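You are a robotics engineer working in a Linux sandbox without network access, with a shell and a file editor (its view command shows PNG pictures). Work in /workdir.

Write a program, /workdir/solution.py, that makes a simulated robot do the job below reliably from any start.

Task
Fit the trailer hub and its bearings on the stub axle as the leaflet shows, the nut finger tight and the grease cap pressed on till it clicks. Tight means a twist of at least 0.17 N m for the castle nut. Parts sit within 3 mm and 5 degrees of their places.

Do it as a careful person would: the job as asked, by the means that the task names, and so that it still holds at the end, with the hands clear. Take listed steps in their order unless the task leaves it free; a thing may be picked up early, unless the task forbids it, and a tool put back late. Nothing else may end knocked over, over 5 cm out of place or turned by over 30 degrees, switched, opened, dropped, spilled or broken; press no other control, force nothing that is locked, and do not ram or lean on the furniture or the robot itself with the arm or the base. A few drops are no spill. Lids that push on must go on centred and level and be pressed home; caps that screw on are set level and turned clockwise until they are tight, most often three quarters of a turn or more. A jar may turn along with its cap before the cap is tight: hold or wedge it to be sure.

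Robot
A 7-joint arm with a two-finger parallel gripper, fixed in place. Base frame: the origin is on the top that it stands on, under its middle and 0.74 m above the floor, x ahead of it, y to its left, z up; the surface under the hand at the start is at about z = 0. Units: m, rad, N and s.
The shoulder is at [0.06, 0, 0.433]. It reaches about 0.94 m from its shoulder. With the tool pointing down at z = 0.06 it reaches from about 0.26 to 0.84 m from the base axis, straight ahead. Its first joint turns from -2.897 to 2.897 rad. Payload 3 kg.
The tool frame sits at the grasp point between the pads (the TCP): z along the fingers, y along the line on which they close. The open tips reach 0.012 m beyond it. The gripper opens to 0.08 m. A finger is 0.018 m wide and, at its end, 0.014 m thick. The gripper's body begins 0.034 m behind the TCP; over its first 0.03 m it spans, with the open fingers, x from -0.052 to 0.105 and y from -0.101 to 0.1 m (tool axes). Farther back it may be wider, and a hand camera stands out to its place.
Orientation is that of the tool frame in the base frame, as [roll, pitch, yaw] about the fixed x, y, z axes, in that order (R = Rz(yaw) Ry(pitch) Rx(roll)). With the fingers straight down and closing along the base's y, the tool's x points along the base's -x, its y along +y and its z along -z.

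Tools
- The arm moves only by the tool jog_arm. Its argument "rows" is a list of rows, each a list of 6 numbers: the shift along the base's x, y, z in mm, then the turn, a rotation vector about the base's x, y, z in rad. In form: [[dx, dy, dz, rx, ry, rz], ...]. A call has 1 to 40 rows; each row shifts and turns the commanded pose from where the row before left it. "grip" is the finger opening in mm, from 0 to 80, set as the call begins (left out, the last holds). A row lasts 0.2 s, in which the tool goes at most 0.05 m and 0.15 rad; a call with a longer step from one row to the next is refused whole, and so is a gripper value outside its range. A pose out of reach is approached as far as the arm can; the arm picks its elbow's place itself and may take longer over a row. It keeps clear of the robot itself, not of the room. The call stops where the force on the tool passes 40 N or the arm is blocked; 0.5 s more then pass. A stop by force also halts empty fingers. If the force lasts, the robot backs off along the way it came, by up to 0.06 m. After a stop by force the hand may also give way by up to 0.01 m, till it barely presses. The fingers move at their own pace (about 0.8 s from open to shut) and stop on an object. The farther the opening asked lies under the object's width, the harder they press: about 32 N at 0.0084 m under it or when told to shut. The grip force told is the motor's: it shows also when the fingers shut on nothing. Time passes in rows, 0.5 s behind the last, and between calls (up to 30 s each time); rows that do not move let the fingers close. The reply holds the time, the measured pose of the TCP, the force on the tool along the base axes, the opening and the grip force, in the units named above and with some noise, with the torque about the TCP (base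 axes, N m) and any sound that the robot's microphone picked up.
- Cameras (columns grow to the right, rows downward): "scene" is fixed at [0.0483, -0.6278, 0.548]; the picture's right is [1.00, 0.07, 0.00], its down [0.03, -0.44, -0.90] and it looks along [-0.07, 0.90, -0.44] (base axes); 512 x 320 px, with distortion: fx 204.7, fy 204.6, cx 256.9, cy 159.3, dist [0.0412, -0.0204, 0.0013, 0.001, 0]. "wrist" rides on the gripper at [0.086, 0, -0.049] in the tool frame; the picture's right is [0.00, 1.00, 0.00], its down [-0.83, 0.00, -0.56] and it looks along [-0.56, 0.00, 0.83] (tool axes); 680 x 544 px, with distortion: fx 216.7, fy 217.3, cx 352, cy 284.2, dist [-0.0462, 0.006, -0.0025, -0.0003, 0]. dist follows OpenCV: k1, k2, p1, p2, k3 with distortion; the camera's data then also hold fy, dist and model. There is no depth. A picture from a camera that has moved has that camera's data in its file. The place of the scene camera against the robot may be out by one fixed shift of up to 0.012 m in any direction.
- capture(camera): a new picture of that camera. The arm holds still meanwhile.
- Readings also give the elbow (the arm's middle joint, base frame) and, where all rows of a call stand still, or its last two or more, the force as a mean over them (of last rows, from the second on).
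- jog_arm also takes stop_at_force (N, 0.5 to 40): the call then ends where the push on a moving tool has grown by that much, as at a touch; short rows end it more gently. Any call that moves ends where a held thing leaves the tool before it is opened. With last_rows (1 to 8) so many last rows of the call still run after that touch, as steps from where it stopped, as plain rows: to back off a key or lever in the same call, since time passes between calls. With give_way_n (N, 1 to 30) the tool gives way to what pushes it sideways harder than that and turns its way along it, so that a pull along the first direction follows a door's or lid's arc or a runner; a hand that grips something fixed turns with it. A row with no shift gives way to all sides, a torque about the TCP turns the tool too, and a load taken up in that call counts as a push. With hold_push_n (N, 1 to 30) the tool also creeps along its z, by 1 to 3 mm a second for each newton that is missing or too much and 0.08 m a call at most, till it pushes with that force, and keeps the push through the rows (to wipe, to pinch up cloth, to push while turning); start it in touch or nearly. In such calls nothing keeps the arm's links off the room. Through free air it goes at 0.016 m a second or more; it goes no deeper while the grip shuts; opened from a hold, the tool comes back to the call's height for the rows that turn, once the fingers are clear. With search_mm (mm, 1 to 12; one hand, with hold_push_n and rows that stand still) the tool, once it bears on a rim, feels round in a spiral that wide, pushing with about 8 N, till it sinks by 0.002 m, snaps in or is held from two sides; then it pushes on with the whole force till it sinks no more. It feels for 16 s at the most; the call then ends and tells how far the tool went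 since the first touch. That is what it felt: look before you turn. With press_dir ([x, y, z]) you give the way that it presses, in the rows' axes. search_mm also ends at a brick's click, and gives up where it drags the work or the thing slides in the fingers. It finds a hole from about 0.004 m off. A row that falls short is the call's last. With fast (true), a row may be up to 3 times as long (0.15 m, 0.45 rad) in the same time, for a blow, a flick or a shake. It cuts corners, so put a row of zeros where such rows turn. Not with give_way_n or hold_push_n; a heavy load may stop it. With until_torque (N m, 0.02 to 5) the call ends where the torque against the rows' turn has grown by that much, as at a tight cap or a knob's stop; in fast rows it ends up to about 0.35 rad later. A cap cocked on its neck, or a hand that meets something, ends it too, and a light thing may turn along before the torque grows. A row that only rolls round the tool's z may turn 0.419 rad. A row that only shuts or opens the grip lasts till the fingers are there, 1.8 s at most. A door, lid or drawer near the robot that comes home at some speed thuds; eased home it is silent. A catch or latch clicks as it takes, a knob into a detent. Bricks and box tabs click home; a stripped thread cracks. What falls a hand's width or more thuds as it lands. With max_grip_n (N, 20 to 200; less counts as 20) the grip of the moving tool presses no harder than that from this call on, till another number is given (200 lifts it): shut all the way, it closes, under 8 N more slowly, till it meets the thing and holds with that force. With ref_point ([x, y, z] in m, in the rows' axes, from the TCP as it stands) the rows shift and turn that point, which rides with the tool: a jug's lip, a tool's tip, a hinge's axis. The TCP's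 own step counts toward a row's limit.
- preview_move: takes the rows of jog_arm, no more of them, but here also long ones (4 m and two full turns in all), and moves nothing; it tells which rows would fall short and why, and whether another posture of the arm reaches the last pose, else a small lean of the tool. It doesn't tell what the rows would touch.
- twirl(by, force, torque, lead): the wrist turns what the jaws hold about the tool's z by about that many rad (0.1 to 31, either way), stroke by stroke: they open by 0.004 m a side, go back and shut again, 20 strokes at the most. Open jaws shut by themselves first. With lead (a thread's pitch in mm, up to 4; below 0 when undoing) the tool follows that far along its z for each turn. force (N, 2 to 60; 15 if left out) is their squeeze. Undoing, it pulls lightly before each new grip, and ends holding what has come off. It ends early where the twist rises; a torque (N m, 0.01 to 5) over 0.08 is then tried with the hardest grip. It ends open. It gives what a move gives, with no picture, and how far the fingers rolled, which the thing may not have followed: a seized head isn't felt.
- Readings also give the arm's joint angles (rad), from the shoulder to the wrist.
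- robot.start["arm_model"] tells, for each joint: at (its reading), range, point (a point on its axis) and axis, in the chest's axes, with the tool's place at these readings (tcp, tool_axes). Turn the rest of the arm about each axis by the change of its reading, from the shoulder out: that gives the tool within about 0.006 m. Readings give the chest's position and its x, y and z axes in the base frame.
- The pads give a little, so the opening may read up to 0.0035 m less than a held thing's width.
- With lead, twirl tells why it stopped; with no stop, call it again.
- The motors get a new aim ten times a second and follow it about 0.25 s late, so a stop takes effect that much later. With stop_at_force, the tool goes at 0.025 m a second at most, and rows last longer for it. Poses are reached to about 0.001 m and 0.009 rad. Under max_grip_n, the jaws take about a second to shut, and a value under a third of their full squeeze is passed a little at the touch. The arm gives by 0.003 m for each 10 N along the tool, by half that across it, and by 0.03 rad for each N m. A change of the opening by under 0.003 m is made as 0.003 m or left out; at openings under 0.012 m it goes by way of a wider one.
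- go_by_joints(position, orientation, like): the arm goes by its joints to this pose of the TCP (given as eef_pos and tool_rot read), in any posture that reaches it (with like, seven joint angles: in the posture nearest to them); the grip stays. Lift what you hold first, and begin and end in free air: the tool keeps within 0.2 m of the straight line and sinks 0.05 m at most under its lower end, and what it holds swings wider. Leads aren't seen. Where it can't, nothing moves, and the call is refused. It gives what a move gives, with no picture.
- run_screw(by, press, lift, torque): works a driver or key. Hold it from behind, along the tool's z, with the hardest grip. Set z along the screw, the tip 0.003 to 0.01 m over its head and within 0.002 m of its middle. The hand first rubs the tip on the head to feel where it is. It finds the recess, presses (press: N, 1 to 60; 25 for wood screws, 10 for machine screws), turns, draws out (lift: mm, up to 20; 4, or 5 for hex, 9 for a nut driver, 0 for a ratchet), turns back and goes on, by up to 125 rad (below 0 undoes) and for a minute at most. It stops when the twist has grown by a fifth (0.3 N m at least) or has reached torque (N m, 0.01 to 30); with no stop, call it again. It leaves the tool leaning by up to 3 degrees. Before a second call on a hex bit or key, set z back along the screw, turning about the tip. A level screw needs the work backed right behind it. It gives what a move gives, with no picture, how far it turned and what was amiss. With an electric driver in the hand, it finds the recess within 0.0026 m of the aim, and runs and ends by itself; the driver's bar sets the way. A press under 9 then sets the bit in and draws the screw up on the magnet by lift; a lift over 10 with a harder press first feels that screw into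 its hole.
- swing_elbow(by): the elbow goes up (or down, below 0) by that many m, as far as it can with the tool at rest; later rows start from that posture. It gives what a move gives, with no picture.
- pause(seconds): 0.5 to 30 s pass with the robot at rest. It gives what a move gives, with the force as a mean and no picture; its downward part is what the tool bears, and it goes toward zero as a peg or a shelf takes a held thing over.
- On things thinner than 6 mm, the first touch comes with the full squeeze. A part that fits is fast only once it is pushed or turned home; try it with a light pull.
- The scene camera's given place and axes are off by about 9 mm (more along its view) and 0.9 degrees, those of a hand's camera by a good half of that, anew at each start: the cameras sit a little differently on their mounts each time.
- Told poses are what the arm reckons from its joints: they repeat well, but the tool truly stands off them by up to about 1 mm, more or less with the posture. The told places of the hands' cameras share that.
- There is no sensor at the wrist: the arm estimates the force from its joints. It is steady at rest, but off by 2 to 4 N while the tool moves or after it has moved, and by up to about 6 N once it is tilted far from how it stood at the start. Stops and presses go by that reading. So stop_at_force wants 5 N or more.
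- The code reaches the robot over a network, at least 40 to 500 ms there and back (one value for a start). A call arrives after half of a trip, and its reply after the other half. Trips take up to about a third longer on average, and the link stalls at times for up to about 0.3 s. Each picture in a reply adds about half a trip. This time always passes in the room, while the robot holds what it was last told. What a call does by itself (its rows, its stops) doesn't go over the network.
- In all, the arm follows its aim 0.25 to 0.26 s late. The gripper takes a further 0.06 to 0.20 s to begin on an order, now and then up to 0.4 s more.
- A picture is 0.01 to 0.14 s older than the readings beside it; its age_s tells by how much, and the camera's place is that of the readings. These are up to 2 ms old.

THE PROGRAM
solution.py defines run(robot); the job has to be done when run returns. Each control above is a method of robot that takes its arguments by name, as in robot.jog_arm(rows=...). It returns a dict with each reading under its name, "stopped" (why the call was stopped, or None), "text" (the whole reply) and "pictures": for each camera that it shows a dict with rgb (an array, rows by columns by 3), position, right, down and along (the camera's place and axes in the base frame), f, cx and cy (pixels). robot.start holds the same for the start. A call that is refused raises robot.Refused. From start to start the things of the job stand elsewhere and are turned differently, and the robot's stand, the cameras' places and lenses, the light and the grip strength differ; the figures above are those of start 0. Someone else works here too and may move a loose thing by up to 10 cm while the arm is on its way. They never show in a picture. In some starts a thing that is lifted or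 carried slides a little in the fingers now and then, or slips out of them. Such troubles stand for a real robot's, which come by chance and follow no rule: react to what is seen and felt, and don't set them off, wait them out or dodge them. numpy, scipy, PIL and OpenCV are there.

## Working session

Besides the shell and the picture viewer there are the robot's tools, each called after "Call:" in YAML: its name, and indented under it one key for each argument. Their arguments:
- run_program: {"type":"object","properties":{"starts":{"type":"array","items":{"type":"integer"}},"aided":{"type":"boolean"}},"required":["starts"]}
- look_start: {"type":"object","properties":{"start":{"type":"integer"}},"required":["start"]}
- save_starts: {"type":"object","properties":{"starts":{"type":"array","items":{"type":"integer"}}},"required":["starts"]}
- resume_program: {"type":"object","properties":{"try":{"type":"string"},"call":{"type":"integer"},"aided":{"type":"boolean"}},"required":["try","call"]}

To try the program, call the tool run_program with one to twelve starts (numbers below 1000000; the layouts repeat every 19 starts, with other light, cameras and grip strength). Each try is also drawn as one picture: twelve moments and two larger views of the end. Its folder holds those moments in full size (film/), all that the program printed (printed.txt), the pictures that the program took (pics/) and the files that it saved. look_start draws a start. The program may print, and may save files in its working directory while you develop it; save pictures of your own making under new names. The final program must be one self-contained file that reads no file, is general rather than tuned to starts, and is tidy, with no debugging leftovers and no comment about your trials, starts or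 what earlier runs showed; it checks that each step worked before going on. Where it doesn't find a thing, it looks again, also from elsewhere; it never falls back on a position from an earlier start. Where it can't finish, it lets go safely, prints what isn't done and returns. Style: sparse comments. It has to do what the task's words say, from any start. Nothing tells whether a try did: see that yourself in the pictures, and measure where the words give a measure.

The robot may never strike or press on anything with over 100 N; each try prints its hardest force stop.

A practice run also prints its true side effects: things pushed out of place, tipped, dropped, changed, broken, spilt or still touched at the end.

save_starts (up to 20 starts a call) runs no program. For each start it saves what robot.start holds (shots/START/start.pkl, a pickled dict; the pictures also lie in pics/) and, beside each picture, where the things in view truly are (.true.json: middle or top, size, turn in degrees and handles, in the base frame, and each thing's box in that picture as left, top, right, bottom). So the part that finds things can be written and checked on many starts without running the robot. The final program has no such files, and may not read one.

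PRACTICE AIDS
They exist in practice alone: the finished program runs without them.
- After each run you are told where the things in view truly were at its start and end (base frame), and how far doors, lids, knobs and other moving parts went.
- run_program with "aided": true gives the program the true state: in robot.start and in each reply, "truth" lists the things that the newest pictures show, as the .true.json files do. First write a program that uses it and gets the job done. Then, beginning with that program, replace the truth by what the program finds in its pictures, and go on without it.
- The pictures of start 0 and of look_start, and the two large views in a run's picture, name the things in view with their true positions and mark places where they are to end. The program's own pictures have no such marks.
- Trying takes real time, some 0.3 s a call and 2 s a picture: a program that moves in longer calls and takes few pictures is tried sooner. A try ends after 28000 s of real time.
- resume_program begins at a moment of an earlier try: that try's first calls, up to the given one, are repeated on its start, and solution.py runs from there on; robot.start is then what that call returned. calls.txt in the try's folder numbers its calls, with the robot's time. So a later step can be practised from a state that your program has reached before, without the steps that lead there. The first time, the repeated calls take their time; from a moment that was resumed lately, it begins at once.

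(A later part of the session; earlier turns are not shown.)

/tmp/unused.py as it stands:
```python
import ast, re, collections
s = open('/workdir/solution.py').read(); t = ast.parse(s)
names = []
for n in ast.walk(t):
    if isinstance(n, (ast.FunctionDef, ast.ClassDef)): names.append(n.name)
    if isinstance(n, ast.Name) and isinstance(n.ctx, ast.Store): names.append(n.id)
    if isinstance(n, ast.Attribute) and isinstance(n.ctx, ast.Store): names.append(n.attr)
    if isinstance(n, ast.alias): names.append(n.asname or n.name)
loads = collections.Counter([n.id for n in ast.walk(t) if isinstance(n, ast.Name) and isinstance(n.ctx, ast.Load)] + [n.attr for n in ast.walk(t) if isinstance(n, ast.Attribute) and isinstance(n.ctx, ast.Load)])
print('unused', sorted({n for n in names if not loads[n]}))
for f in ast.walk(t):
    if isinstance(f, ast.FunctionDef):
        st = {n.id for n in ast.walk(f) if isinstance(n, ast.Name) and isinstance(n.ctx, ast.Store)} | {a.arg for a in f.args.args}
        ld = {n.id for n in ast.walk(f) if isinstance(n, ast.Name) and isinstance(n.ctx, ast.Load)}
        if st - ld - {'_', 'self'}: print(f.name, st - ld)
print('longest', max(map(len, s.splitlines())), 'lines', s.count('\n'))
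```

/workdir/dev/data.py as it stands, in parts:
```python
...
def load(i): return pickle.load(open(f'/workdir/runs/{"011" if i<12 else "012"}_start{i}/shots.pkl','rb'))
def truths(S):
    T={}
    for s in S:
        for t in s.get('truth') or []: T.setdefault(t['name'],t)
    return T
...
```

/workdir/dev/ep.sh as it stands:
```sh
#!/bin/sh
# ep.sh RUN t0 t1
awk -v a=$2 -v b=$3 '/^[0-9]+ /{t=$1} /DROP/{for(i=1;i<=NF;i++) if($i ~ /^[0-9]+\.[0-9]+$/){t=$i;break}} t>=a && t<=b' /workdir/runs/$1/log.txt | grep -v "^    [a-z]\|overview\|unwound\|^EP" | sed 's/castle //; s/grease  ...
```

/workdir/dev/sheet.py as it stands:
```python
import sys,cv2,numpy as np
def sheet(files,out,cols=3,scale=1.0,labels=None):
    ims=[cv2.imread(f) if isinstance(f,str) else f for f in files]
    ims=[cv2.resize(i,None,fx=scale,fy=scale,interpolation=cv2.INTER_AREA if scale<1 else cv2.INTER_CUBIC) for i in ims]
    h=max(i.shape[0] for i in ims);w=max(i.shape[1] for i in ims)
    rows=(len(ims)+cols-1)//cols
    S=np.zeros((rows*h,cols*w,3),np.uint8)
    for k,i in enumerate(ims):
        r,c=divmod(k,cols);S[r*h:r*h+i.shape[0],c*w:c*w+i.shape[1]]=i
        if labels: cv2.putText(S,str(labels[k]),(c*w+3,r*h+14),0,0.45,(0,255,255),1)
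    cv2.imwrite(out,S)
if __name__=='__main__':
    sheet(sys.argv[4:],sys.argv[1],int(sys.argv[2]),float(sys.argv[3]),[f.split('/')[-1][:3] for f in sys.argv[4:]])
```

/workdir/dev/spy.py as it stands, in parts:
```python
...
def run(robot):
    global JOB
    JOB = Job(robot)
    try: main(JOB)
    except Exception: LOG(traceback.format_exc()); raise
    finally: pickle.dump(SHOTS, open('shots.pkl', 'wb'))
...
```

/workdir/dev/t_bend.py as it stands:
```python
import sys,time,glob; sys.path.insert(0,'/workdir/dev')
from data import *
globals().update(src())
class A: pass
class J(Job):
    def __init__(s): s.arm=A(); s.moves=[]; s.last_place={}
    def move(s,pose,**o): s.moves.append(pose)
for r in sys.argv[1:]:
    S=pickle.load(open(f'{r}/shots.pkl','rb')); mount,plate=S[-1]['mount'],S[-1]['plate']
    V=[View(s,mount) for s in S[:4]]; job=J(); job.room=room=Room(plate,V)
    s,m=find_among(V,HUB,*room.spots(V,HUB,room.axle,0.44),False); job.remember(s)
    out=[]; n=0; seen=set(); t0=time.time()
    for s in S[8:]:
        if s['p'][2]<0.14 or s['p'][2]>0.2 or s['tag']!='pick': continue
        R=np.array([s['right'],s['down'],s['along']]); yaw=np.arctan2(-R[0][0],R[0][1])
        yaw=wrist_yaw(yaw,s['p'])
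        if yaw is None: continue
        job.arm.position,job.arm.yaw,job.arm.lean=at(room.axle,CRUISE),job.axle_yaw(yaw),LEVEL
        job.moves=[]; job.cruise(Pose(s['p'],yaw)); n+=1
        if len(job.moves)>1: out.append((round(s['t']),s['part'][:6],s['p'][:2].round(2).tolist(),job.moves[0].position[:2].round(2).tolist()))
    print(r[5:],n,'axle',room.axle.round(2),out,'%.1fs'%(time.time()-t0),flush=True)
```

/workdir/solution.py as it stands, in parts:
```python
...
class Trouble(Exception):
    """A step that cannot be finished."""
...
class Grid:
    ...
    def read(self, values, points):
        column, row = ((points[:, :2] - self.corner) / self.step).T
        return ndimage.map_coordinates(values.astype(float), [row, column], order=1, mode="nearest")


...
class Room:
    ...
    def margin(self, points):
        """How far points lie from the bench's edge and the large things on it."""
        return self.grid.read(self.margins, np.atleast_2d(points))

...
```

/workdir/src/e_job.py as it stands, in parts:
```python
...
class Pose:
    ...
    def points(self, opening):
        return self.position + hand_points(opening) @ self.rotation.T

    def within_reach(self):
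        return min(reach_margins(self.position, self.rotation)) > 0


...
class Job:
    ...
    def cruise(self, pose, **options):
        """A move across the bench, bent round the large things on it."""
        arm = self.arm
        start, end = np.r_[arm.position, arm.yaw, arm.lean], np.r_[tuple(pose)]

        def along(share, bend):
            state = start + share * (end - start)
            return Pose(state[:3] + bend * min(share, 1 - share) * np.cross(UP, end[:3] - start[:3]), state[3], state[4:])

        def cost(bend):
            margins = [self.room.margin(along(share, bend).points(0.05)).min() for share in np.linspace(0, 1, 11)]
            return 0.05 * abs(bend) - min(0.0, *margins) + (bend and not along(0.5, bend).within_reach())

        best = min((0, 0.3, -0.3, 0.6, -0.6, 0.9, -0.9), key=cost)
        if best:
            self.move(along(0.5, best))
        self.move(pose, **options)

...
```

Call:
resume_program:
  try: "057_start147"
  call: 519
  aided: true

```text
start 147: the program ran to its end; ended at 1420 s after 114 calls; force stops 2, the hardest at 40 N; side effects: none; picture: runs/059_start147/film.png
truly, at the start (base frame, m): hub oil seal middle [0.102, 0.347, 0.005], turned -17.0 degrees; large taper bearing middle [0.419, 0.549, 0.008], turned 43.0 degrees; trailer hub middle [0.23, 0.154, 0.03], turned 143.0 degrees; small taper bearing middle [0.275, 0.477, 0.007], turned 30.0 degrees; thrust washer middle [0.3, 0.548, 0.018], turned -90.0 degrees; castle nut middle [0.353, 0.601, 0.008], turned -168.0 degrees; grease cap middle [0.185, 0.612, 0.018], turned 151.0 degrees
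truly, at the end (base frame, m): trailer hub middle [0.236, 0.35, 0.065], turned 143.0 degrees; small taper bearing middle [0.235, 0.35, 0.091], turned -20.0 degrees; thrust washer middle [0.235, 0.35, 0.1], turned -115.0 degrees; castle nut middle [0.235, 0.35, 0.118], turned 122.0 degrees; grease cap middle [0.185, 0.612, 0.018], turned 151.0 degrees; hub leaflet middle [0.511, 0.226, 0.133], turned -85.0 degrees
Done: the hub is fitted, the nut is tight and the cap is on.
```

```bash
cd /workdir && sh dev/ep.sh 059_start147 0 3000 | head -40; python - <<'E'
import sys; sys.path.insert(0,'/workdir/dev')
from data import *
S=pickle.load(open('/workdir/runs/059_start147/shots.pkl','rb')); last=None
for s in S:
    t=truths([s]).get('hub leaflet')
    if t is not None:
        c=np.round(t['centre'],3).tolist()
        if c!=last: print(s['t'],s['tag'],s['p'].round(3),c,t['yaw']); last=c
E
```

```text
1170 sweep [0.417 0.629 0.155]
1170 M 1.18 nut sc 0.90 tilt 0 at [0.558, 0.53, 0.008] err [1.0, -1.8, -0.5] tt 0
  ! 1187.7 the force on the tool passed its limit at 40 N (the readings are from after the stop); the c [0.558 0
1188 confirm nut sc 0.89 tilt 0 at [0.558, 0.531, 0.008] err [0.7, -1.3, -0.5] tt 0
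  ! 1194.3 the arm was blocked (hand on something outside) [0.561 0.535 0.105] 0.0374
   creep pick False [ 3.1  4.6 92.1] 0.1053 [-0.9, -2.6, -0.7]
1194 pick FAILED nut
1214 sweep [0.284 0.376 0.155]
1214 M 0.53 nut sc 0.39 tilt 157 at [0.553, 0.528, 0.012] err [-4.3, -4.3, 3.5] tt 0
1244 M 0.90 nut sc 0.85 tilt 0 at [0.558, 0.53, 0.008] err [1.3, -1.8, -0.5] tt 0
1286 sweep [0.284 0.376 0.155]
1286 M 0.65 nut sc 0.45 tilt 153 at [0.553, 0.531, 0.012] err [-3.9, -0.8, 4.0] tt 0
1314 M 0.48 nut sc 0.51 tilt 90 at [0.391, 0.421, 0.012] err [-166.2, -110.6, 4.1] tt 0
1354 sweep [0.281 0.371 0.155]
1354 M 0.29 nut sc 0.47 tilt 121 at [0.393, 0.419, 0.014] err [-163.7, -113.1, 6.3] tt 0
1354 G gap 0.000 yaw -0.86 pitch -2.27 lean 0.42 open 14 depth 7
1382 confirm nut sc 0.92 tilt 0 at [0.558, 0.531, 0.008] err [0.6, -0.8, -0.5] tt 0
1395 pick nut width 0.0238 force 17.2 offset [0.1 0.1 6.2]
   creep thread_on False [-0.1  0.4 21.1] 0.1248 [-0.3, 0.0, -1.0]
1410 thread_on foot 0.1111
  ! 1412.4 the force on the tool passed its limit at 40 N (the readings are from after the stop); the c [0.236 0
  ! 1414.4 the held thing left the tool [0.235 0.349 0.154] 0.012
5.0 views_round [0.265 0.412 0.285] [0.503, 0.232, 0.133] -83.0
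1203.7 views_round [0.283 0.376 0.155] [0.502, 0.233, 0.133] -83.0
1367.7 pick [0.552 0.533 0.155] [0.511, 0.227, 0.133] -86.0
1381.6 pick [0.557 0.532 0.044] [0.511, 0.226, 0.133] -85.0
```

```bash
cd /workdir && python - <<'E'
p='src/e_job.py'; s=open(p).read()
old=s[s.index("        def cost(bend):\n"):s.index("        if best:\n")]
new='''        def cost(bend):
            margins = [self.room.margin(along(share, bend).points(0.05)).min() for share in np.linspace(0, 1, 11)]
            return 0.05 * abs(bend) - min(0, *margins)

        bends = [bend for bend in (0.3, -0.3, 0.6, -0.6, 0.9, -0.9) if along(0.5, bend).within_reach()]
        best = min([0] + bends, key=cost)
'''
s=s.replace(old,new); open(p,'w').write(s)
E
python dev/t_bend.py runs/057_start147 runs/046_start128 runs/046_start129; rm -rf src_v060; cp -r src src_v060; cat src/*.py > solution.py; python /tmp/unused.py; python -m pyflakes solution.py 2>/dev/null; python -c "import solution"; wc -l solution.py; grep -n "open(\|pickle\|truth\|LOG" solution.py; sed -n 1,240p solution.py
```

```text
057_start147 23 axle [0.24 0.35] [(202, 'large ', [0.42, 0.55], [0.3, 0.48]), (1192, 'castle', [0.56, 0.53], [0.34, 0.54]), (1260, 'castle', [0.57, 0.54], [0.34, 0.55])] 0.5s
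046_start128 9 axle [0.24 0.35] [(176, 'large ', [0.42, 0.55], [0.3, 0.48])] 0.2s
046_start129 7 axle [ 0.3  -0.24] [] 0.1s
unused ['_', '__init__', '__iter__']
longest 145 lines 1304
1304 solution.py
"""Fits the trailer hub on its stub axle: seal, bearing, hub, bearing, washer, nut, cap."""
from contextlib import suppress
from functools import cached_property
from itertools import product

import cv2
import numpy as np
from scipy import ndimage
from scipy.optimize import least_squares
from scipy.spatial.transform import Rotation

UP = np.array([0.0, 0.0, 1.0])
SHOULDER = np.array([0.06, 0.0])


class Trouble(Exception):
    """A step that cannot be finished."""


class OutOfReach(Trouble):
    """None of the poses that would do can be reached."""


class Blocked(Trouble):
    """A move through what seemed free air is halted."""


class Dropped(Exception):
    """The held part has left the fingers."""


def turn(vector):
    return Rotation.from_rotvec(vector).as_matrix()


def flat(angle):
    return np.array([np.cos(angle), np.sin(angle), 0.0])


def at(xy, z):
    return np.array([xy[0], xy[1], z])


def wrap(angle, period=2 * np.pi):
    return (angle + period / 2) % period - period / 2


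class View:
    """A picture with its camera; `mount` corrects the told pose (shift and turn in the camera's axes)."""

    def __init__(self, picture, mount=np.zeros(6)):
        self.picture = picture
        self.rgb = picture["rgb"]
        u, _, v = np.linalg.svd(np.array([picture["right"], picture["down"], picture["along"]]))
        self.told = u @ v
        self.focal = np.array([picture["f"], picture.get("fy", picture["f"])])
        self.middle = np.array([picture["cx"], picture["cy"]])
        self.dist = np.asarray(picture.get("dist", np.zeros(5)), float)
        self.screened = np.zeros(self.rgb.shape[:2], np.float32)
        self.remount(mount)

    def remount(self, mount):
        self.eye = self.picture["position"] + mount[:3] @ self.told
        self.axes = turn(mount[3:]) @ self.told

    @cached_property
    def edges(self):
        return edge_field(self.rgb, 0.7)

    @cached_property
    def bench(self):
        return bench_likeness(self.rgb)

    def project(self, points):
        q = (points - self.eye) @ self.axes.T
        depth = np.maximum(q[..., 2], 1e-4)
        x, y = q[..., 0] / depth, q[..., 1] / depth
        r2 = x * x + y * y
        k1, k2, p1, p2, k3 = self.dist
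        gain = 1 + r2 * (k1 + r2 * (k2 + r2 * k3))
        uv = np.stack([x * gain + 2 * p1 * x * y + p2 * (r2 + 2 * x * x),
                       y * gain + p1 * (r2 + 2 * y * y) + 2 * p2 * x * y], -1) * self.focal + self.middle
        uv[r2 > 6] = -1000
        return uv

    def screen(self, posts):
        """Notes per pixel the height of the known thing that shows there: what lies lower is hidden."""
        circle = np.array([flat(angle) for angle in np.linspace(0, 2 * np.pi, 40)])
        discs = [(z, xy, radius) for xy, radius, top, bottom in posts for z in np.linspace(max(bottom, 0), top, 8)]
        for z, xy, radius in sorted(discs, key=lambda disc: disc[0]):
            outline = self.project(at(xy, z) + (radius + 0.001) * circle)
            if outline.min() > -1000:
                cv2.fillPoly(self.screened, [np.rint(outline).astype(np.int32)], float(z))

    def inside(self, uv):
        height, width = self.rgb.shape[:2]
        return (uv[..., 0] > 1) & (uv[..., 0] < width - 2) & (uv[..., 1] > 1) & (uv[..., 1] < height - 2)

    def sample(self, image, uv):
        shape = uv.shape[:-1]
        uv = uv.astype(np.float32).reshape(-1, shape[-1], 2)
        return cv2.remap(image, uv, None, cv2.INTER_LINEAR).reshape(shape + image.shape[2:])


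class Grid:
    """A square, level map round a point: rows run along y, columns along x."""

    def __init__(self, centre, half, step):
        self.step = step
        self.size = 2 * int(round(half / step)) + 1
        self.corner = np.asarray(centre[:2], float) - step * (self.size // 2)

    def points(self, z):
        line = np.arange(self.size) * self.step
        x, y = np.meshgrid(self.corner[0] + line, self.corner[1] + line)
        return np.stack([x, y, np.full_like(x, z)], -1)

    def place(self, column, row):
        return self.corner + self.step * np.array([column, row])

    def beyond(self, xy, radius):
        return np.linalg.norm(self.points(0.0)[..., :2] - xy, axis=-1) > radius

    def read(self, values, points):
        column, row = ((points[:, :2] - self.corner) / self.step).T
        return ndimage.map_coordinates(values.astype(float), [row, column], order=1, mode="nearest")


PLATE_HALF, PLATE_TOP = 0.065, 0.009
AXLE_TOP, FLANGE_TOP, PEG_SHOULDER = 0.114, 0.063, 0.016
AXLE_ARCS = [(0.022, PLATE_TOP, 0, 1.2), (0.0066, AXLE_TOP - 0.001, np.pi, 1.0)]
AXLE_SIDES = [(0.022, 0.015, 0.031), (0.0095, 0.075, 0.096)]


def find_plate(view):
    """Middle and turn of the axle's blue base plate, or None."""
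    grid = Grid([0.3, 0.0], 0.9, 0.003)
    uv = view.project(grid.points(PLATE_TOP))
    red, green, blue = np.moveaxis(view.sample(view.rgb, uv).astype(np.float32) + 8, -1, 0)
    best = None
    for limit in (0.1, 0.2, 0.32):
        mask = (np.log(blue / green) > 0.6 * limit) & (np.log(blue / red) > 0.15 + limit) & view.inside(uv)
        mask = cv2.morphologyEx(mask.astype(np.uint8), cv2.MORPH_OPEN, np.ones((2, 2)))
        for outline in cv2.findContours(mask, cv2.RETR_EXTERNAL, cv2.CHAIN_APPROX_SIMPLE)[0]:
            (column, row), sides, degrees = cv2.minAreaRect(outline)
            misfit = np.abs(np.array(sides) * grid.step - 2 * PLATE_HALF).max()
            if misfit > 0.025 or cv2.contourArea(cv2.convexHull(outline)) < 0.8 * sides[0] * sides[1]:
                continue
            angles = np.linspace(0, 2 * np.pi, 40)
            ring = np.rint(np.array([[row], [column]]) + 0.11 / grid.step * np.array([np.sin(angles), np.cos(angles)]))
            ring = tuple(np.clip(ring, 0, grid.size - 1).astype(int))
            if np.mean(green[ring] > 1.1 * red[ring]) > 0.4 and (best is None or misfit < best[0]):
                best = misfit, np.r_[grid.place(column, row), np.radians(degrees)]
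    return best[1] if best else None


def nearest_edges(view, image, points, outward, reach, signed=False):
    """Where the picture's strongest edge lies beside each point of an outline."""
    uv = view.project(points)
    along = view.project(points + 1e-4 * outward) - uv
    normal = along[:, ::-1] * [1, -1] / np.linalg.norm(along, axis=1, keepdims=True)
    offsets = np.arange(-reach - 1, reach + 1.01, 0.5)
    profile = view.sample(image, uv[:, None] + offsets[:, None] * normal[:, None])
    slope = profile[:, 2:] - profile[:, :-2]
    slope = slope if signed else np.linalg.norm(slope, axis=-1)
    peak = slope[:, 1:-1].argmax(1) + 1
    before, top, after = (slope[np.arange(len(uv)), peak + k] for k in (-1, 0, 1))
    shift = offsets[peak + 1] + 0.25 * (before - after) / np.minimum(before - 2 * top + after, -1e-6)
    found = view.inside(uv) & (top >= np.maximum(before, after)) & (top > 0.3 * np.median(top))
    return uv + shift[:, None] * normal, normal, found


def plate_outline(plate, eye):
    """Points of the plate's top edges that stand against the bench, in the plate's frame, and their tangents."""
    points, tangents = [], []
    for side in np.arange(4) * np.pi / 2:
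        if (eye - at(plate, 0)) @ flat(side + plate[2]) < PLATE_HALF - 0.003:
            tangent = flat(side + np.pi / 2)
            points += [PLATE_HALF * flat(side) + s * tangent + PLATE_TOP * UP for s in np.linspace(-0.055, 0.055, 24)]
            tangents += [tangent] * 24
    return np.array(points), np.array(tangents)


def axle_outline(plate, eye):
    """Points of the axle's silhouette, in the plate's frame, and their tangents."""
    offset = eye[:2] - plate[:2]
    facing = np.arctan2(offset[1], offset[0]) - plate[2]
    points, tangents = [], []
    for radius, z, middle, half in AXLE_ARCS:
        for angle in facing + middle + np.linspace(-half, half, 16):
            points.append(radius * flat(angle) + z * UP)
            tangents.append(flat(angle + np.pi / 2))
    for radius, low, high in AXLE_SIDES:
        for side in (-1, 1):
            angle = facing + side * np.arccos(min(1, radius / np.linalg.norm(offset)))
            points += [radius * flat(angle) + z * UP for z in np.linspace(low, high, 6)]
            tangents += [UP] * 6
    return np.array(points), np.array(tangents)


def calibrate(views, plate, mount):
    """Fits the plate's pose and the hand camera's mounting error to the outlines in all views."""
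    state = np.r_[plate, mount]
    colours = [cv2.GaussianBlur(view.rgb.astype(np.float32), (0, 0), 0.7) for view in views]

    def placed(points, state):
        return points @ turn(state[2] * UP).T + at(state, 0)

    def misses(state):
        found = [state[3:6] / 0.004 * 0.3, state[6:] / 0.008 * 0.3]
        for view, points, targets, normals in marks:
            view.remount(state[3:])
            found.append(((view.project(placed(points, state)) - targets) * normals).sum(1))
        return np.concatenate(found)

    for reach in (14, 7, 3, 2, 1.5):
        marks = []
        for view, colour in zip(views, colours):
            view.remount(state[3:])
            outlines = [(plate_outline, colour[..., 2] - colour[..., 1], True)] + [(axle_outline, colour, False)] * (reach < 4)
            for outline, image, signed in outlines:
                points, tangents = outline(state, view.eye)
                tangents = tangents @ turn(state[2] * UP).T
                targets, normals, found = nearest_edges(view, image, placed(points, state), tangents, reach, signed)
                marks.append((view, points[found], targets[found], normals[found]))
        state = least_squares(misses, state, loss="cauchy", f_scale=reach / 4, x_scale=0.001).x
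    return state[:3], state[3:], np.median(np.abs(misses(state)))


def bench_likeness(rgb):
    """Per pixel, from 0 to 1: how much it has the green of the bench top."""
    red, green, blue = np.moveaxis(np.log(cv2.GaussianBlur(rgb.astype(np.float32), (0, 0), 0.8) + 5), -1, 0)
    tint = green - (red + blue) / 2
    sure = (green - red > 0.08) & (green - blue > -0.03) & (tint > 0.08)
    if sure.mean() < 0.01:
        return np.zeros(rgb.shape[:2], np.float32)
    likeness = np.minimum.reduce([(tint / np.median(tint[sure]) - 0.25) / 0.4,
                                  ((green - red) / np.median((green - red)[sure]) - 0.05) / 0.35,
                                  (green - blue - np.median((green - blue)[sure]) + 0.4) / 0.15])
    return np.clip(likeness, 0, 1).astype(np.float32)
```

Call:
run_program:
  starts: [212,213,214,215,216,217,218,219,220,221,222,223]
  aided: false

```text
start 212: the program ran to its end; ended at 830 s after 286 calls; force stops 2, the hardest at 78 N; side effects: none; picture: runs/060_start212/film.png
truly, at the start (base frame, m): hub oil seal middle [0.527, -0.042, 0.005], turned 29.0 degrees; large taper bearing middle [0.596, -0.175, 0.008], turned -54.0 degrees; trailer hub middle [0.176, -0.186, 0.03], turned 116.0 degrees; small taper bearing middle [0.459, -0.324, 0.007], turned 56.0 degrees; thrust washer middle [0.548, -0.25, 0.018], turned 180.0 degrees; castle nut middle [0.454, -0.216, 0.008], turned -142.0 degrees; grease cap middle [0.469, -0.135, 0.018], turned 132.0 degrees
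truly, at the end (base frame, m): trailer hub middle [0.35, -0.186, 0.065], turned 118.0 degrees; grease cap middle [0.35, -0.186, 0.105], turned 103.0 degrees; hub leaflet middle [0.309, -0.478, 0.133], turned 176.0 degrees
Done: the hub is fitted, the nut is tight and the cap is on.

start 213: the program ran to its end; ended at 647 s after 242 calls; force stops 1, the hardest at 40 N; side effects: none; picture: runs/060_start213/film.png
truly, at the start (base frame, m): hub oil seal middle [0.386, -0.047, 0.005], turned -132.0 degrees; large taper bearing middle [0.546, 0.001, 0.008], turned -116.0 degrees; trailer hub middle [0.231, -0.213, 0.03], turned -130.0 degrees; small taper bearing middle [0.381, -0.309, 0.007], turned 23.0 degrees; thrust washer middle [0.548, -0.25, 0.018], turned 180.0 degrees; castle nut middle [0.508, -0.201, 0.008], turned 67.0 degrees; grease cap middle [0.489, -0.321, 0.018], turned 0.0 degrees; hub leaflet middle [0.258, -0.514, 0.133], turned -178.0 degrees
truly, at the end (base frame, m): trailer hub middle [0.35, -0.185, 0.065], turned -130.0 degrees; grease cap middle [0.35, -0.185, 0.105], turned -1.0 degrees; hub leaflet middle [0.258, -0.514, 0.133], turned -178.0 degrees
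Done: the hub is fitted, the nut is tight and the cap is on.

start 214: the program ran to its end; ended at 794 s after 285 calls; force stops 1, the hardest at 40 N; side effects: none; picture: runs/060_start214/film.png
truly, at the start (base frame, m): hub oil seal middle [0.415, 0.355, 0.005], turned 108.0 degrees; large taper bearing middle [0.634, 0.252, 0.008], turned 124.0 degrees; trailer hub middle [0.254, -0.073, 0.03], turned -108.0 degrees; small taper bearing middle [0.384, 0.238, 0.007], turned -163.0 degrees; thrust washer middle [0.6, 0.175, 0.018], turned -135.0 degrees; castle nut middle [0.443, -0.03, 0.008], turned -67.0 degrees; grease cap middle [0.52, 0.126, 0.018], turned 150.0 degrees; hub leaflet middle [0.598, -0.133, 0.133], turned -149.0 degrees
truly, at the end (base frame, m): trailer hub middle [0.413, 0.081, 0.065], turned -108.0 degrees; grease cap middle [0.413, 0.081, 0.105], turned 147.0 degrees; hub leaflet middle [0.598, -0.133, 0.133], turned -149.0 degrees
Done: the hub is fitted, the nut is tight and the cap is on.

start 215: the program ran to its end; ended at 729 s after 251 calls; force stops 0; side effects: none; picture: runs/060_start215/film.png
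truly, at the start (base frame, m): hub oil seal middle [0.122, 0.547, 0.005], turned 43.0 degrees; large taper bearing middle [0.392, 0.505, 0.008], turned 22.0 degrees; trailer hub middle [0.337, 0.185, 0.03], turned 99.0 degrees; small taper bearing middle [0.215, 0.54, 0.007], turned -124.0 degrees; thrust washer middle [0.3, 0.548, 0.018], turned -90.0 degrees; castle nut middle [0.065, 0.397, 0.008], turned -76.0 degrees; grease cap middle [0.328, 0.315, 0.018], turned -110.0 degrees; hub leaflet middle [0.572, 0.373, 0.133], turned -88.0 degrees
truly, at the end (base frame, m): trailer hub middle [0.235, 0.35, 0.065], turned 99.0 degrees; grease cap middle [0.235, 0.35, 0.105], turned -111.0 degrees; hub leaflet middle [0.572, 0.373, 0.133], turned -88.0 degrees
Done: the hub is fitted, the nut is tight and the cap is on.

start 216: the program ran to its end; ended at 4453 s after 1573 calls; force stops 0; side effects: none; picture: runs/060_start216/film.png
truly, at the start (base frame, m): hub oil seal middle [0.329, 0.14, 0.005], turned 109.0 degrees; large taper bearing middle [0.305, 0.331, 0.008], turned -121.0 degrees; trailer hub middle [0.349, 0.68, 0.03], turned -98.0 degrees; small taper bearing middle [0.189, 0.299, 0.007], turned 50.0 degrees; thrust washer middle [0.25, 0.252, 0.018], turned 90.0 degrees; castle nut middle [0.351, 0.205, 0.008], turned 58.0 degrees; grease cap middle [0.399, 0.32, 0.018], turned 121.0 degrees; hub leaflet middle [-0.004, 0.485, 0.133], turned 90.0 degrees
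truly, at the end (base frame, m): trailer hub middle [0.315, 0.45, 0.065], turned -104.0 degrees; small taper bearing middle [0.149, 0.231, 0.007], turned 50.0 degrees; thrust washer middle [0.25, 0.252, 0.018], turned 90.0 degrees; castle nut middle [0.351, 0.205, 0.008], turned 58.0 degrees; grease cap middle [0.399, 0.32, 0.018], turned 121.0 degrees; hub leaflet middle [-0.004, 0.485, 0.133], turned 90.0 degrees
Stopped: the small bearing could not be brought to the axle. Not fitted: small bearing, washer, castle nut, grease cap.

start 217: the program ran to its end; ended at 1325 s after 456 calls; force stops 0; side effects: none; picture: runs/060_start217/film.png
truly, at the start (base frame, m): hub oil seal middle [0.685, 0.333, 0.005], turned -144.0 degrees; large taper bearing middle [0.461, 0.283, 0.008], turned 19.0 degrees; trailer hub middle [0.311, -0.015, 0.03], turned -153.0 degrees; small taper bearing middle [0.655, 0.128, 0.007], turned 73.0 degrees; thrust washer middle [0.67, 0.246, 0.018], turned -135.0 degrees; castle nut middle [0.431, 0.055, 0.008], turned -34.0 degrees; grease cap middle [0.36, 0.237, 0.018], turned -171.0 degrees; hub leaflet middle [0.742, -0.039, 0.133], turned -135.0 degrees
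truly, at the end (base frame, m): trailer hub middle [0.484, 0.152, 0.065], turned -151.0 degrees; grease cap middle [0.476, 0.147, 0.107], turned -165.0 degrees; hub leaflet middle [0.742, -0.039, 0.133], turned -135.0 degrees
Stopped: the grease cap stays 3 mm above its seat. Not fitted: grease cap.

start 218: the program ran to its end; ended at 672 s after 238 calls; force stops 1, the hardest at 40 N; side effects: none; picture: runs/060_start218/film.png
truly, at the start (base frame, m): hub oil seal middle [0.116, 0.497, 0.005], turned 35.0 degrees; large taper bearing middle [0.185, 0.609, 0.008], turned 179.0 degrees; trailer hub middle [0.261, 0.152, 0.03], turned 78.0 degrees; small taper bearing middle [0.241, 0.5, 0.007], turned 103.0 degrees; thrust washer middle [0.3, 0.548, 0.018], turned -90.0 degrees; castle nut middle [0.387, 0.565, 0.008], turned -126.0 degrees; grease cap middle [0.379, 0.298, 0.018], turned -163.0 degrees
truly, at the end (base frame, m): trailer hub middle [0.236, 0.351, 0.065], turned 77.0 degrees; grease cap middle [0.236, 0.351, 0.105], turned -164.0 degrees; hub leaflet middle [0.539, 0.44, 0.133], turned -89.0 degrees
Done: the hub is fitted, the nut is tight and the cap is on.

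start 219: the program ran to its end; ended at 714 s after 240 calls; force stops 0; side effects: none; picture: runs/060_start219/film.png
truly, at the start (base frame, m): hub oil seal middle [0.52, 0.326, 0.005], turned -131.0 degrees; large taper bearing middle [0.632, 0.36, 0.008], turned 50.0 degrees; trailer hub middle [0.289, 0.239, 0.03], turned 31.0 degrees; small taper bearing middle [0.349, 0.394, 0.007], turned 154.0 degrees; thrust washer middle [0.635, 0.281, 0.018], turned -135.0 degrees; castle nut middle [0.411, 0.044, 0.008], turned 113.0 degrees; grease cap middle [0.462, -0.066, 0.018], turned -135.0 degrees; hub leaflet middle [0.742, 0.075, 0.133], turned -134.0 degrees
truly, at the end (base frame, m): trailer hub middle [0.449, 0.187, 0.065], turned 32.0 degrees; grease cap middle [0.449, 0.187, 0.105], turned -135.0 degrees; hub leaflet middle [0.742, 0.075, 0.133], turned -134.0 degrees
Done: the hub is fitted, the nut is tight and the cap is on.

start 220: the program ran to its end; ended at 620 s after 224 calls; force stops 0; side effects: none; picture: runs/060_start220/film.png
truly, at the start (base frame, m): hub oil seal middle [0.211, 0.448, 0.005], turned 135.0 degrees; large taper bearing middle [0.098, 0.497, 0.008], turned -97.0 degrees; trailer hub middle [0.329, 0.215, 0.03], turned 98.0 degrees; small taper bearing middle [0.216, 0.593, 0.007], turned 96.0 degrees; thrust washer middle [0.3, 0.548, 0.018], turned -90.0 degrees; castle nut middle [0.137, 0.637, 0.008], turned -158.0 degrees; grease cap middle [0.411, 0.401, 0.018], turned -101.0 degrees; hub leaflet middle [0.57, 0.281, 0.133], turned -89.0 degrees
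truly, at the end (base frame, m): trailer hub middle [0.235, 0.35, 0.065], turned 98.0 degrees; grease cap middle [0.235, 0.35, 0.105], turned -101.0 degrees; hub leaflet middle [0.57, 0.281, 0.133], turned -89.0 degrees
Done: the hub is fitted, the nut is tight and the cap is on.

start 221: the program ran to its end; ended at 804 s after 321 calls; force stops 1, the hardest at 46 N; side effects: none; picture: runs/060_start221/film.png
truly, at the start (base frame, m): hub oil seal middle [0.689, 0.19, 0.005], turned -42.0 degrees; large taper bearing middle [0.615, 0.095, 0.008], turned 54.0 degrees; trailer hub middle [0.393, 0.308, 0.03], turned -51.0 degrees; small taper bearing middle [0.575, 0.342, 0.007], turned -76.0 degrees; thrust washer middle [0.706, 0.281, 0.018], turned -135.0 degrees; castle nut middle [0.557, 0.056, 0.008], turned -145.0 degrees; grease cap middle [0.427, 0.08, 0.018], turned 109.0 degrees; hub leaflet middle [0.709, -0.052, 0.133], turned -134.0 degrees
truly, at the end (base frame, m): trailer hub middle [0.519, 0.188, 0.065], turned -52.0 degrees; grease cap middle [0.519, 0.188, 0.105], turned 109.0 degrees; hub leaflet middle [0.709, -0.052, 0.133], turned -134.0 degrees
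Done: the hub is fitted, the nut is tight and the cap is on.

start 222: the program ran to its end; ended at 724 s after 266 calls; force stops 0; side effects: none; picture: runs/060_start222/film.png
truly, at the start (base frame, m): hub oil seal middle [0.301, 0.628, 0.005], turned -65.0 degrees; large taper bearing middle [0.162, 0.678, 0.008], turned 170.0 degrees; trailer hub middle [0.17, 0.32, 0.03], turned 148.0 degrees; small taper bearing middle [0.16, 0.601, 0.007], turned 8.0 degrees; thrust washer middle [0.25, 0.698, 0.018], turned -90.0 degrees; castle nut middle [0.123, 0.778, 0.008], turned 164.0 degrees; grease cap middle [0.085, 0.557, 0.018], turned 25.0 degrees; hub leaflet middle [0.478, 0.547, 0.133], turned -91.0 degrees
truly, at the end (base frame, m): trailer hub middle [0.185, 0.501, 0.065], turned 147.0 degrees; grease cap middle [0.185, 0.501, 0.105], turned 25.0 degrees; hub leaflet middle [0.478, 0.547, 0.133], turned -91.0 degrees
Done: the hub is fitted, the nut is tight and the cap is on.

start 223: the program ran to its end; ended at 669 s after 261 calls; force stops 0; side effects: none; picture: runs/060_start223/film.png
truly, at the start (base frame, m): hub oil seal middle [0.102, 0.347, 0.005], turned -17.0 degrees; large taper bearing middle [0.419, 0.549, 0.008], turned 43.0 degrees; trailer hub middle [0.23, 0.154, 0.03], turned 143.0 degrees; small taper bearing middle [0.275, 0.477, 0.007], turned 30.0 degrees; thrust washer middle [0.3, 0.548, 0.018], turned -90.0 degrees; castle nut middle [0.353, 0.601, 0.008], turned -168.0 degrees; grease cap middle [0.185, 0.612, 0.018], turned 151.0 degrees; hub leaflet middle [0.503, 0.232, 0.133], turned -83.0 degrees
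truly, at the end (base frame, m): trailer hub middle [0.235, 0.35, 0.065], turned 142.0 degrees; grease cap middle [0.235, 0.35, 0.105], turned 147.0 degrees; hub leaflet middle [0.503, 0.232, 0.133], turned -83.0 degrees
Done: the hub is fitted, the nut is tight and the cap is on.
```

```bash
cd /workdir; ls runs/060_start216 runs/060_start216/pics | head -20; ls runs/060_start216/pics | wc -l; tail -60 runs/060_start217/calls.txt | awk '{printf "%s:%s:%s ", $1,$2,$4}'
```

```text
runs/060_start216:
calls.txt
film
film.png
pics
printed.txt
solution.py

runs/060_start216/pics:
000_scene.json
000_scene.png
000_wrist.json
000_wrist.png
003_wrist.json
003_wrist.png
006_wrist.json
006_wrist.png
008_wrist.json
008_wrist.png
011_wrist.json
828
397:1183.1:jog_arm 398:1184.4:jog_arm 399:1185.8:jog_arm 400:1187.1:jog_arm 401:1188.5:jog_arm 402:1193.3:jog_arm 403:1194.6:jog_arm 404:1199.6:jog_arm 405:1200.9:jog_arm 406:1202.2:jog_arm 407:1203.5:jog_arm 408:1204.8:jog_arm 409:1208.9:jog_arm 410:1210.2:jog_arm 411:1215.8:jog_arm 412:1217.1:jog_arm 413:1218.5:jog_arm 414:1219.8:jog_arm 415:1223.8:jog_arm 416:1225.1:jog_arm 417:1231.2:jog_arm 418:1232.6:jog_arm 419:1234.0:jog_arm 420:1238.8:jog_arm 421:1240.1:jog_arm 422:1244.7:jog_arm 423:1246.1:jog_arm 424:1247.4:jog_arm 425:1248.7:jog_arm 426:1252.8:jog_arm 427:1254.1:jog_arm 428:1259.9:jog_arm 429:1261.2:jog_arm 430:1262.5:jog_arm 431:1263.9:jog_arm 432:1268.3:jog_arm 433:1269.6:jog_arm 434:1275.3:jog_arm 435:1276.7:jog_arm 436:1278.0:jog_arm 437:1279.3:jog_arm 438:1280.6:jog_arm 439:1284.3:jog_arm 440:1285.7:jog_arm 441:1291.0:jog_arm 442:1292.4:jog_arm 443:1293.7:jog_arm 444:1295.0:jog_arm 445:1299.7:jog_arm 446:1301.0:jog_arm 447:1305.8:jog_arm 448:1307.2:jog_arm 449:1308.5:jog_arm 450:1309.9:jog_arm 451:1313.0:jog_arm 452:1314.3:jog_arm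 453:1320.2:jog_arm 454:1321.5:jog_arm 455:1322.9:jog_arm 456:1324.8:jog_arm 
```

View /workdir/runs/060_start216/film.png

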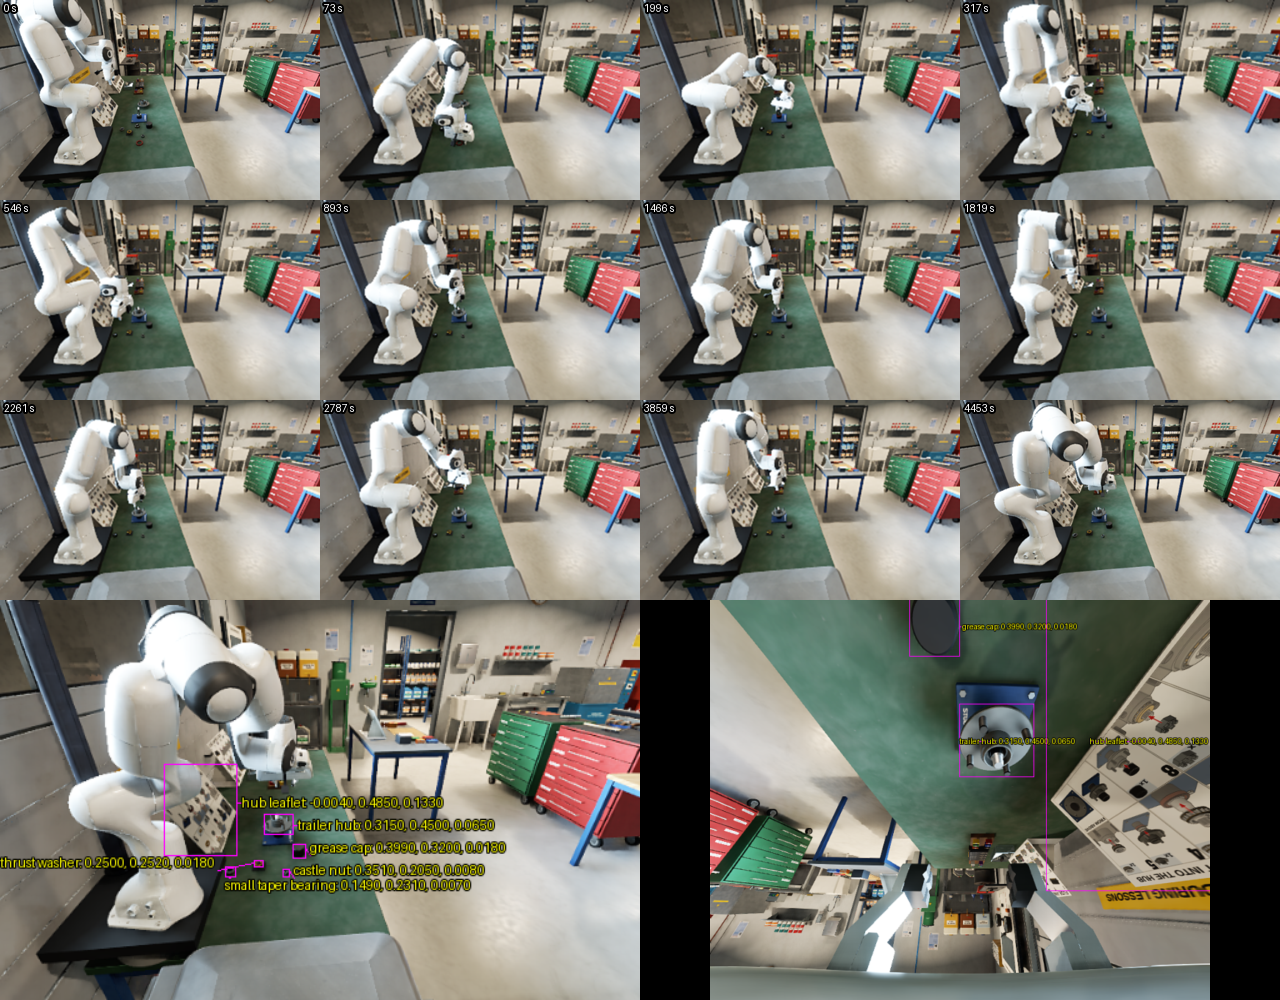

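View /workdir/runs/060_start217/film.png

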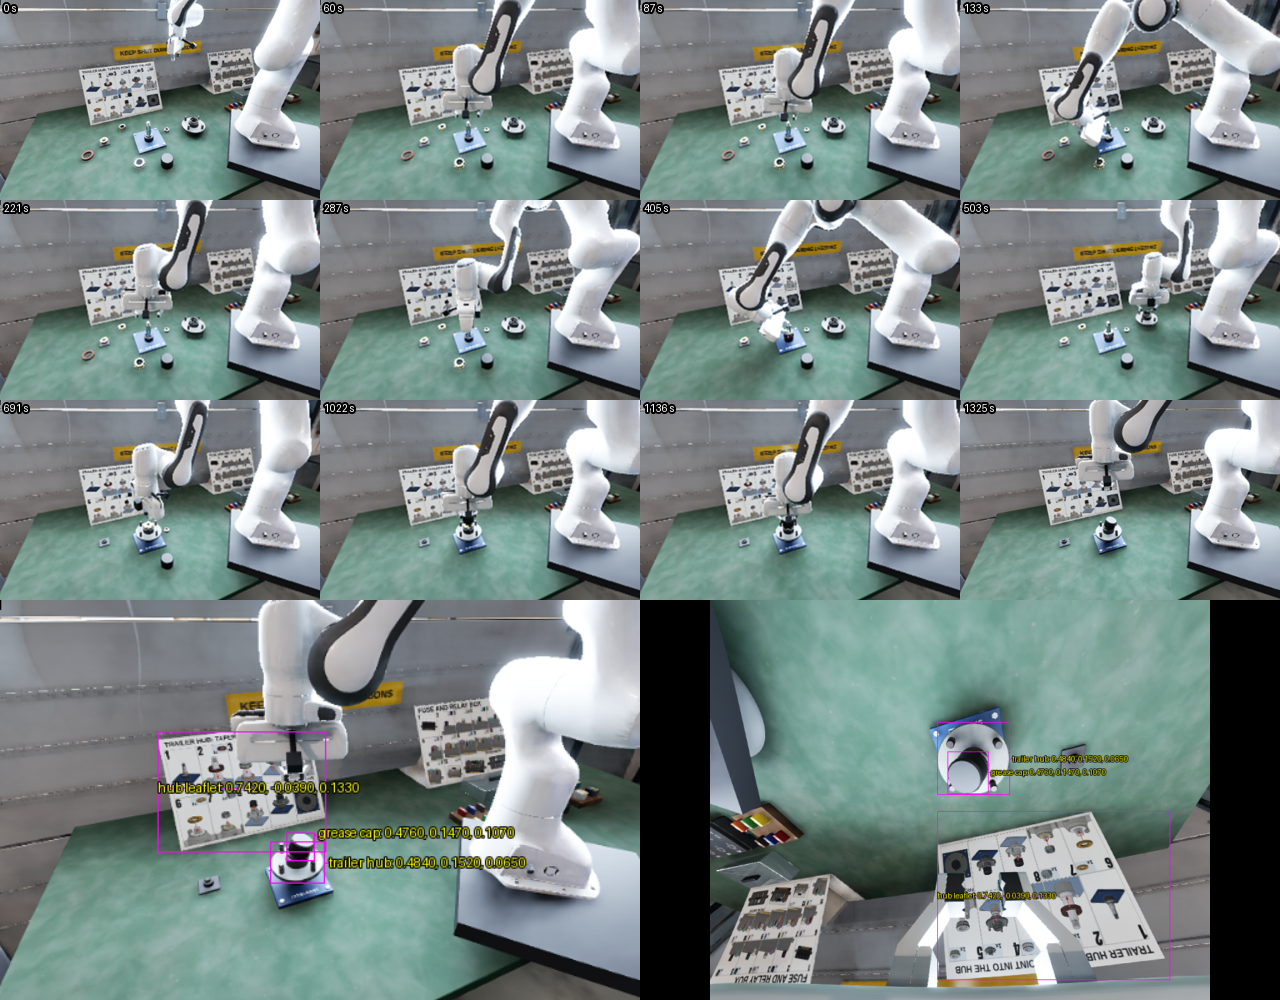

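```bash
cd /workdir && cat > dev/limit.py <<'E'

def main(job):
    pick = job.pick; count = {}
    def limited(part):
        count[part] = count.get(part, 0) + 1
        if count[part] > 5: raise Trouble('test limit')
        pick(part)
    job.pick = limited
    job.run()
E
cat src/*.py dev/spy.py dev/limit.py > solution.py
```

```text
(no output)
```

Call:
run_program:
  starts: [216,217]
  aided: true

```text
start 216: the program ran to its end; ended at 641 s after 216 calls; force stops 1, the hardest at 48 N; side effects: none; picture: runs/061_start216/film.png
truly, at the start (base frame, m): hub oil seal middle [0.329, 0.14, 0.005], turned 109.0 degrees; large taper bearing middle [0.305, 0.331, 0.008], turned -121.0 degrees; trailer hub middle [0.349, 0.68, 0.03], turned -98.0 degrees; small taper bearing middle [0.189, 0.299, 0.007], turned 50.0 degrees; thrust washer middle [0.25, 0.252, 0.018], turned 90.0 degrees; castle nut middle [0.351, 0.205, 0.008], turned 58.0 degrees; grease cap middle [0.399, 0.32, 0.018], turned 121.0 degrees; hub leaflet middle [-0.004, 0.485, 0.133], turned 90.0 degrees
truly, at the end (base frame, m): trailer hub middle [0.316, 0.451, 0.065], turned -98.0 degrees; grease cap middle [0.316, 0.451, 0.105], turned 122.0 degrees; hub leaflet middle [-0.004, 0.485, 0.133], turned 90.0 degrees
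Done: the hub is fitted, the nut is tight and the cap is on.

start 217: the program ran to its end; ended at 865 s after 299 calls; force stops 0; side effects: none; picture: runs/061_start217/film.png
truly, at the start (base frame, m): hub oil seal middle [0.685, 0.333, 0.005], turned -144.0 degrees; large taper bearing middle [0.461, 0.283, 0.008], turned 19.0 degrees; trailer hub middle [0.311, -0.015, 0.03], turned -153.0 degrees; small taper bearing middle [0.655, 0.128, 0.007], turned 73.0 degrees; thrust washer middle [0.67, 0.246, 0.018], turned -135.0 degrees; castle nut middle [0.431, 0.055, 0.008], turned -34.0 degrees; grease cap middle [0.36, 0.237, 0.018], turned -171.0 degrees; hub leaflet middle [0.742, -0.039, 0.133], turned -135.0 degrees
truly, at the end (base frame, m): trailer hub middle [0.484, 0.151, 0.065], turned -152.0 degrees; grease cap middle [0.484, 0.151, 0.105], turned -171.0 degrees; hub leaflet middle [0.742, -0.039, 0.133], turned -135.0 degrees
Done: the hub is fitted, the nut is tight and the cap is on.
```

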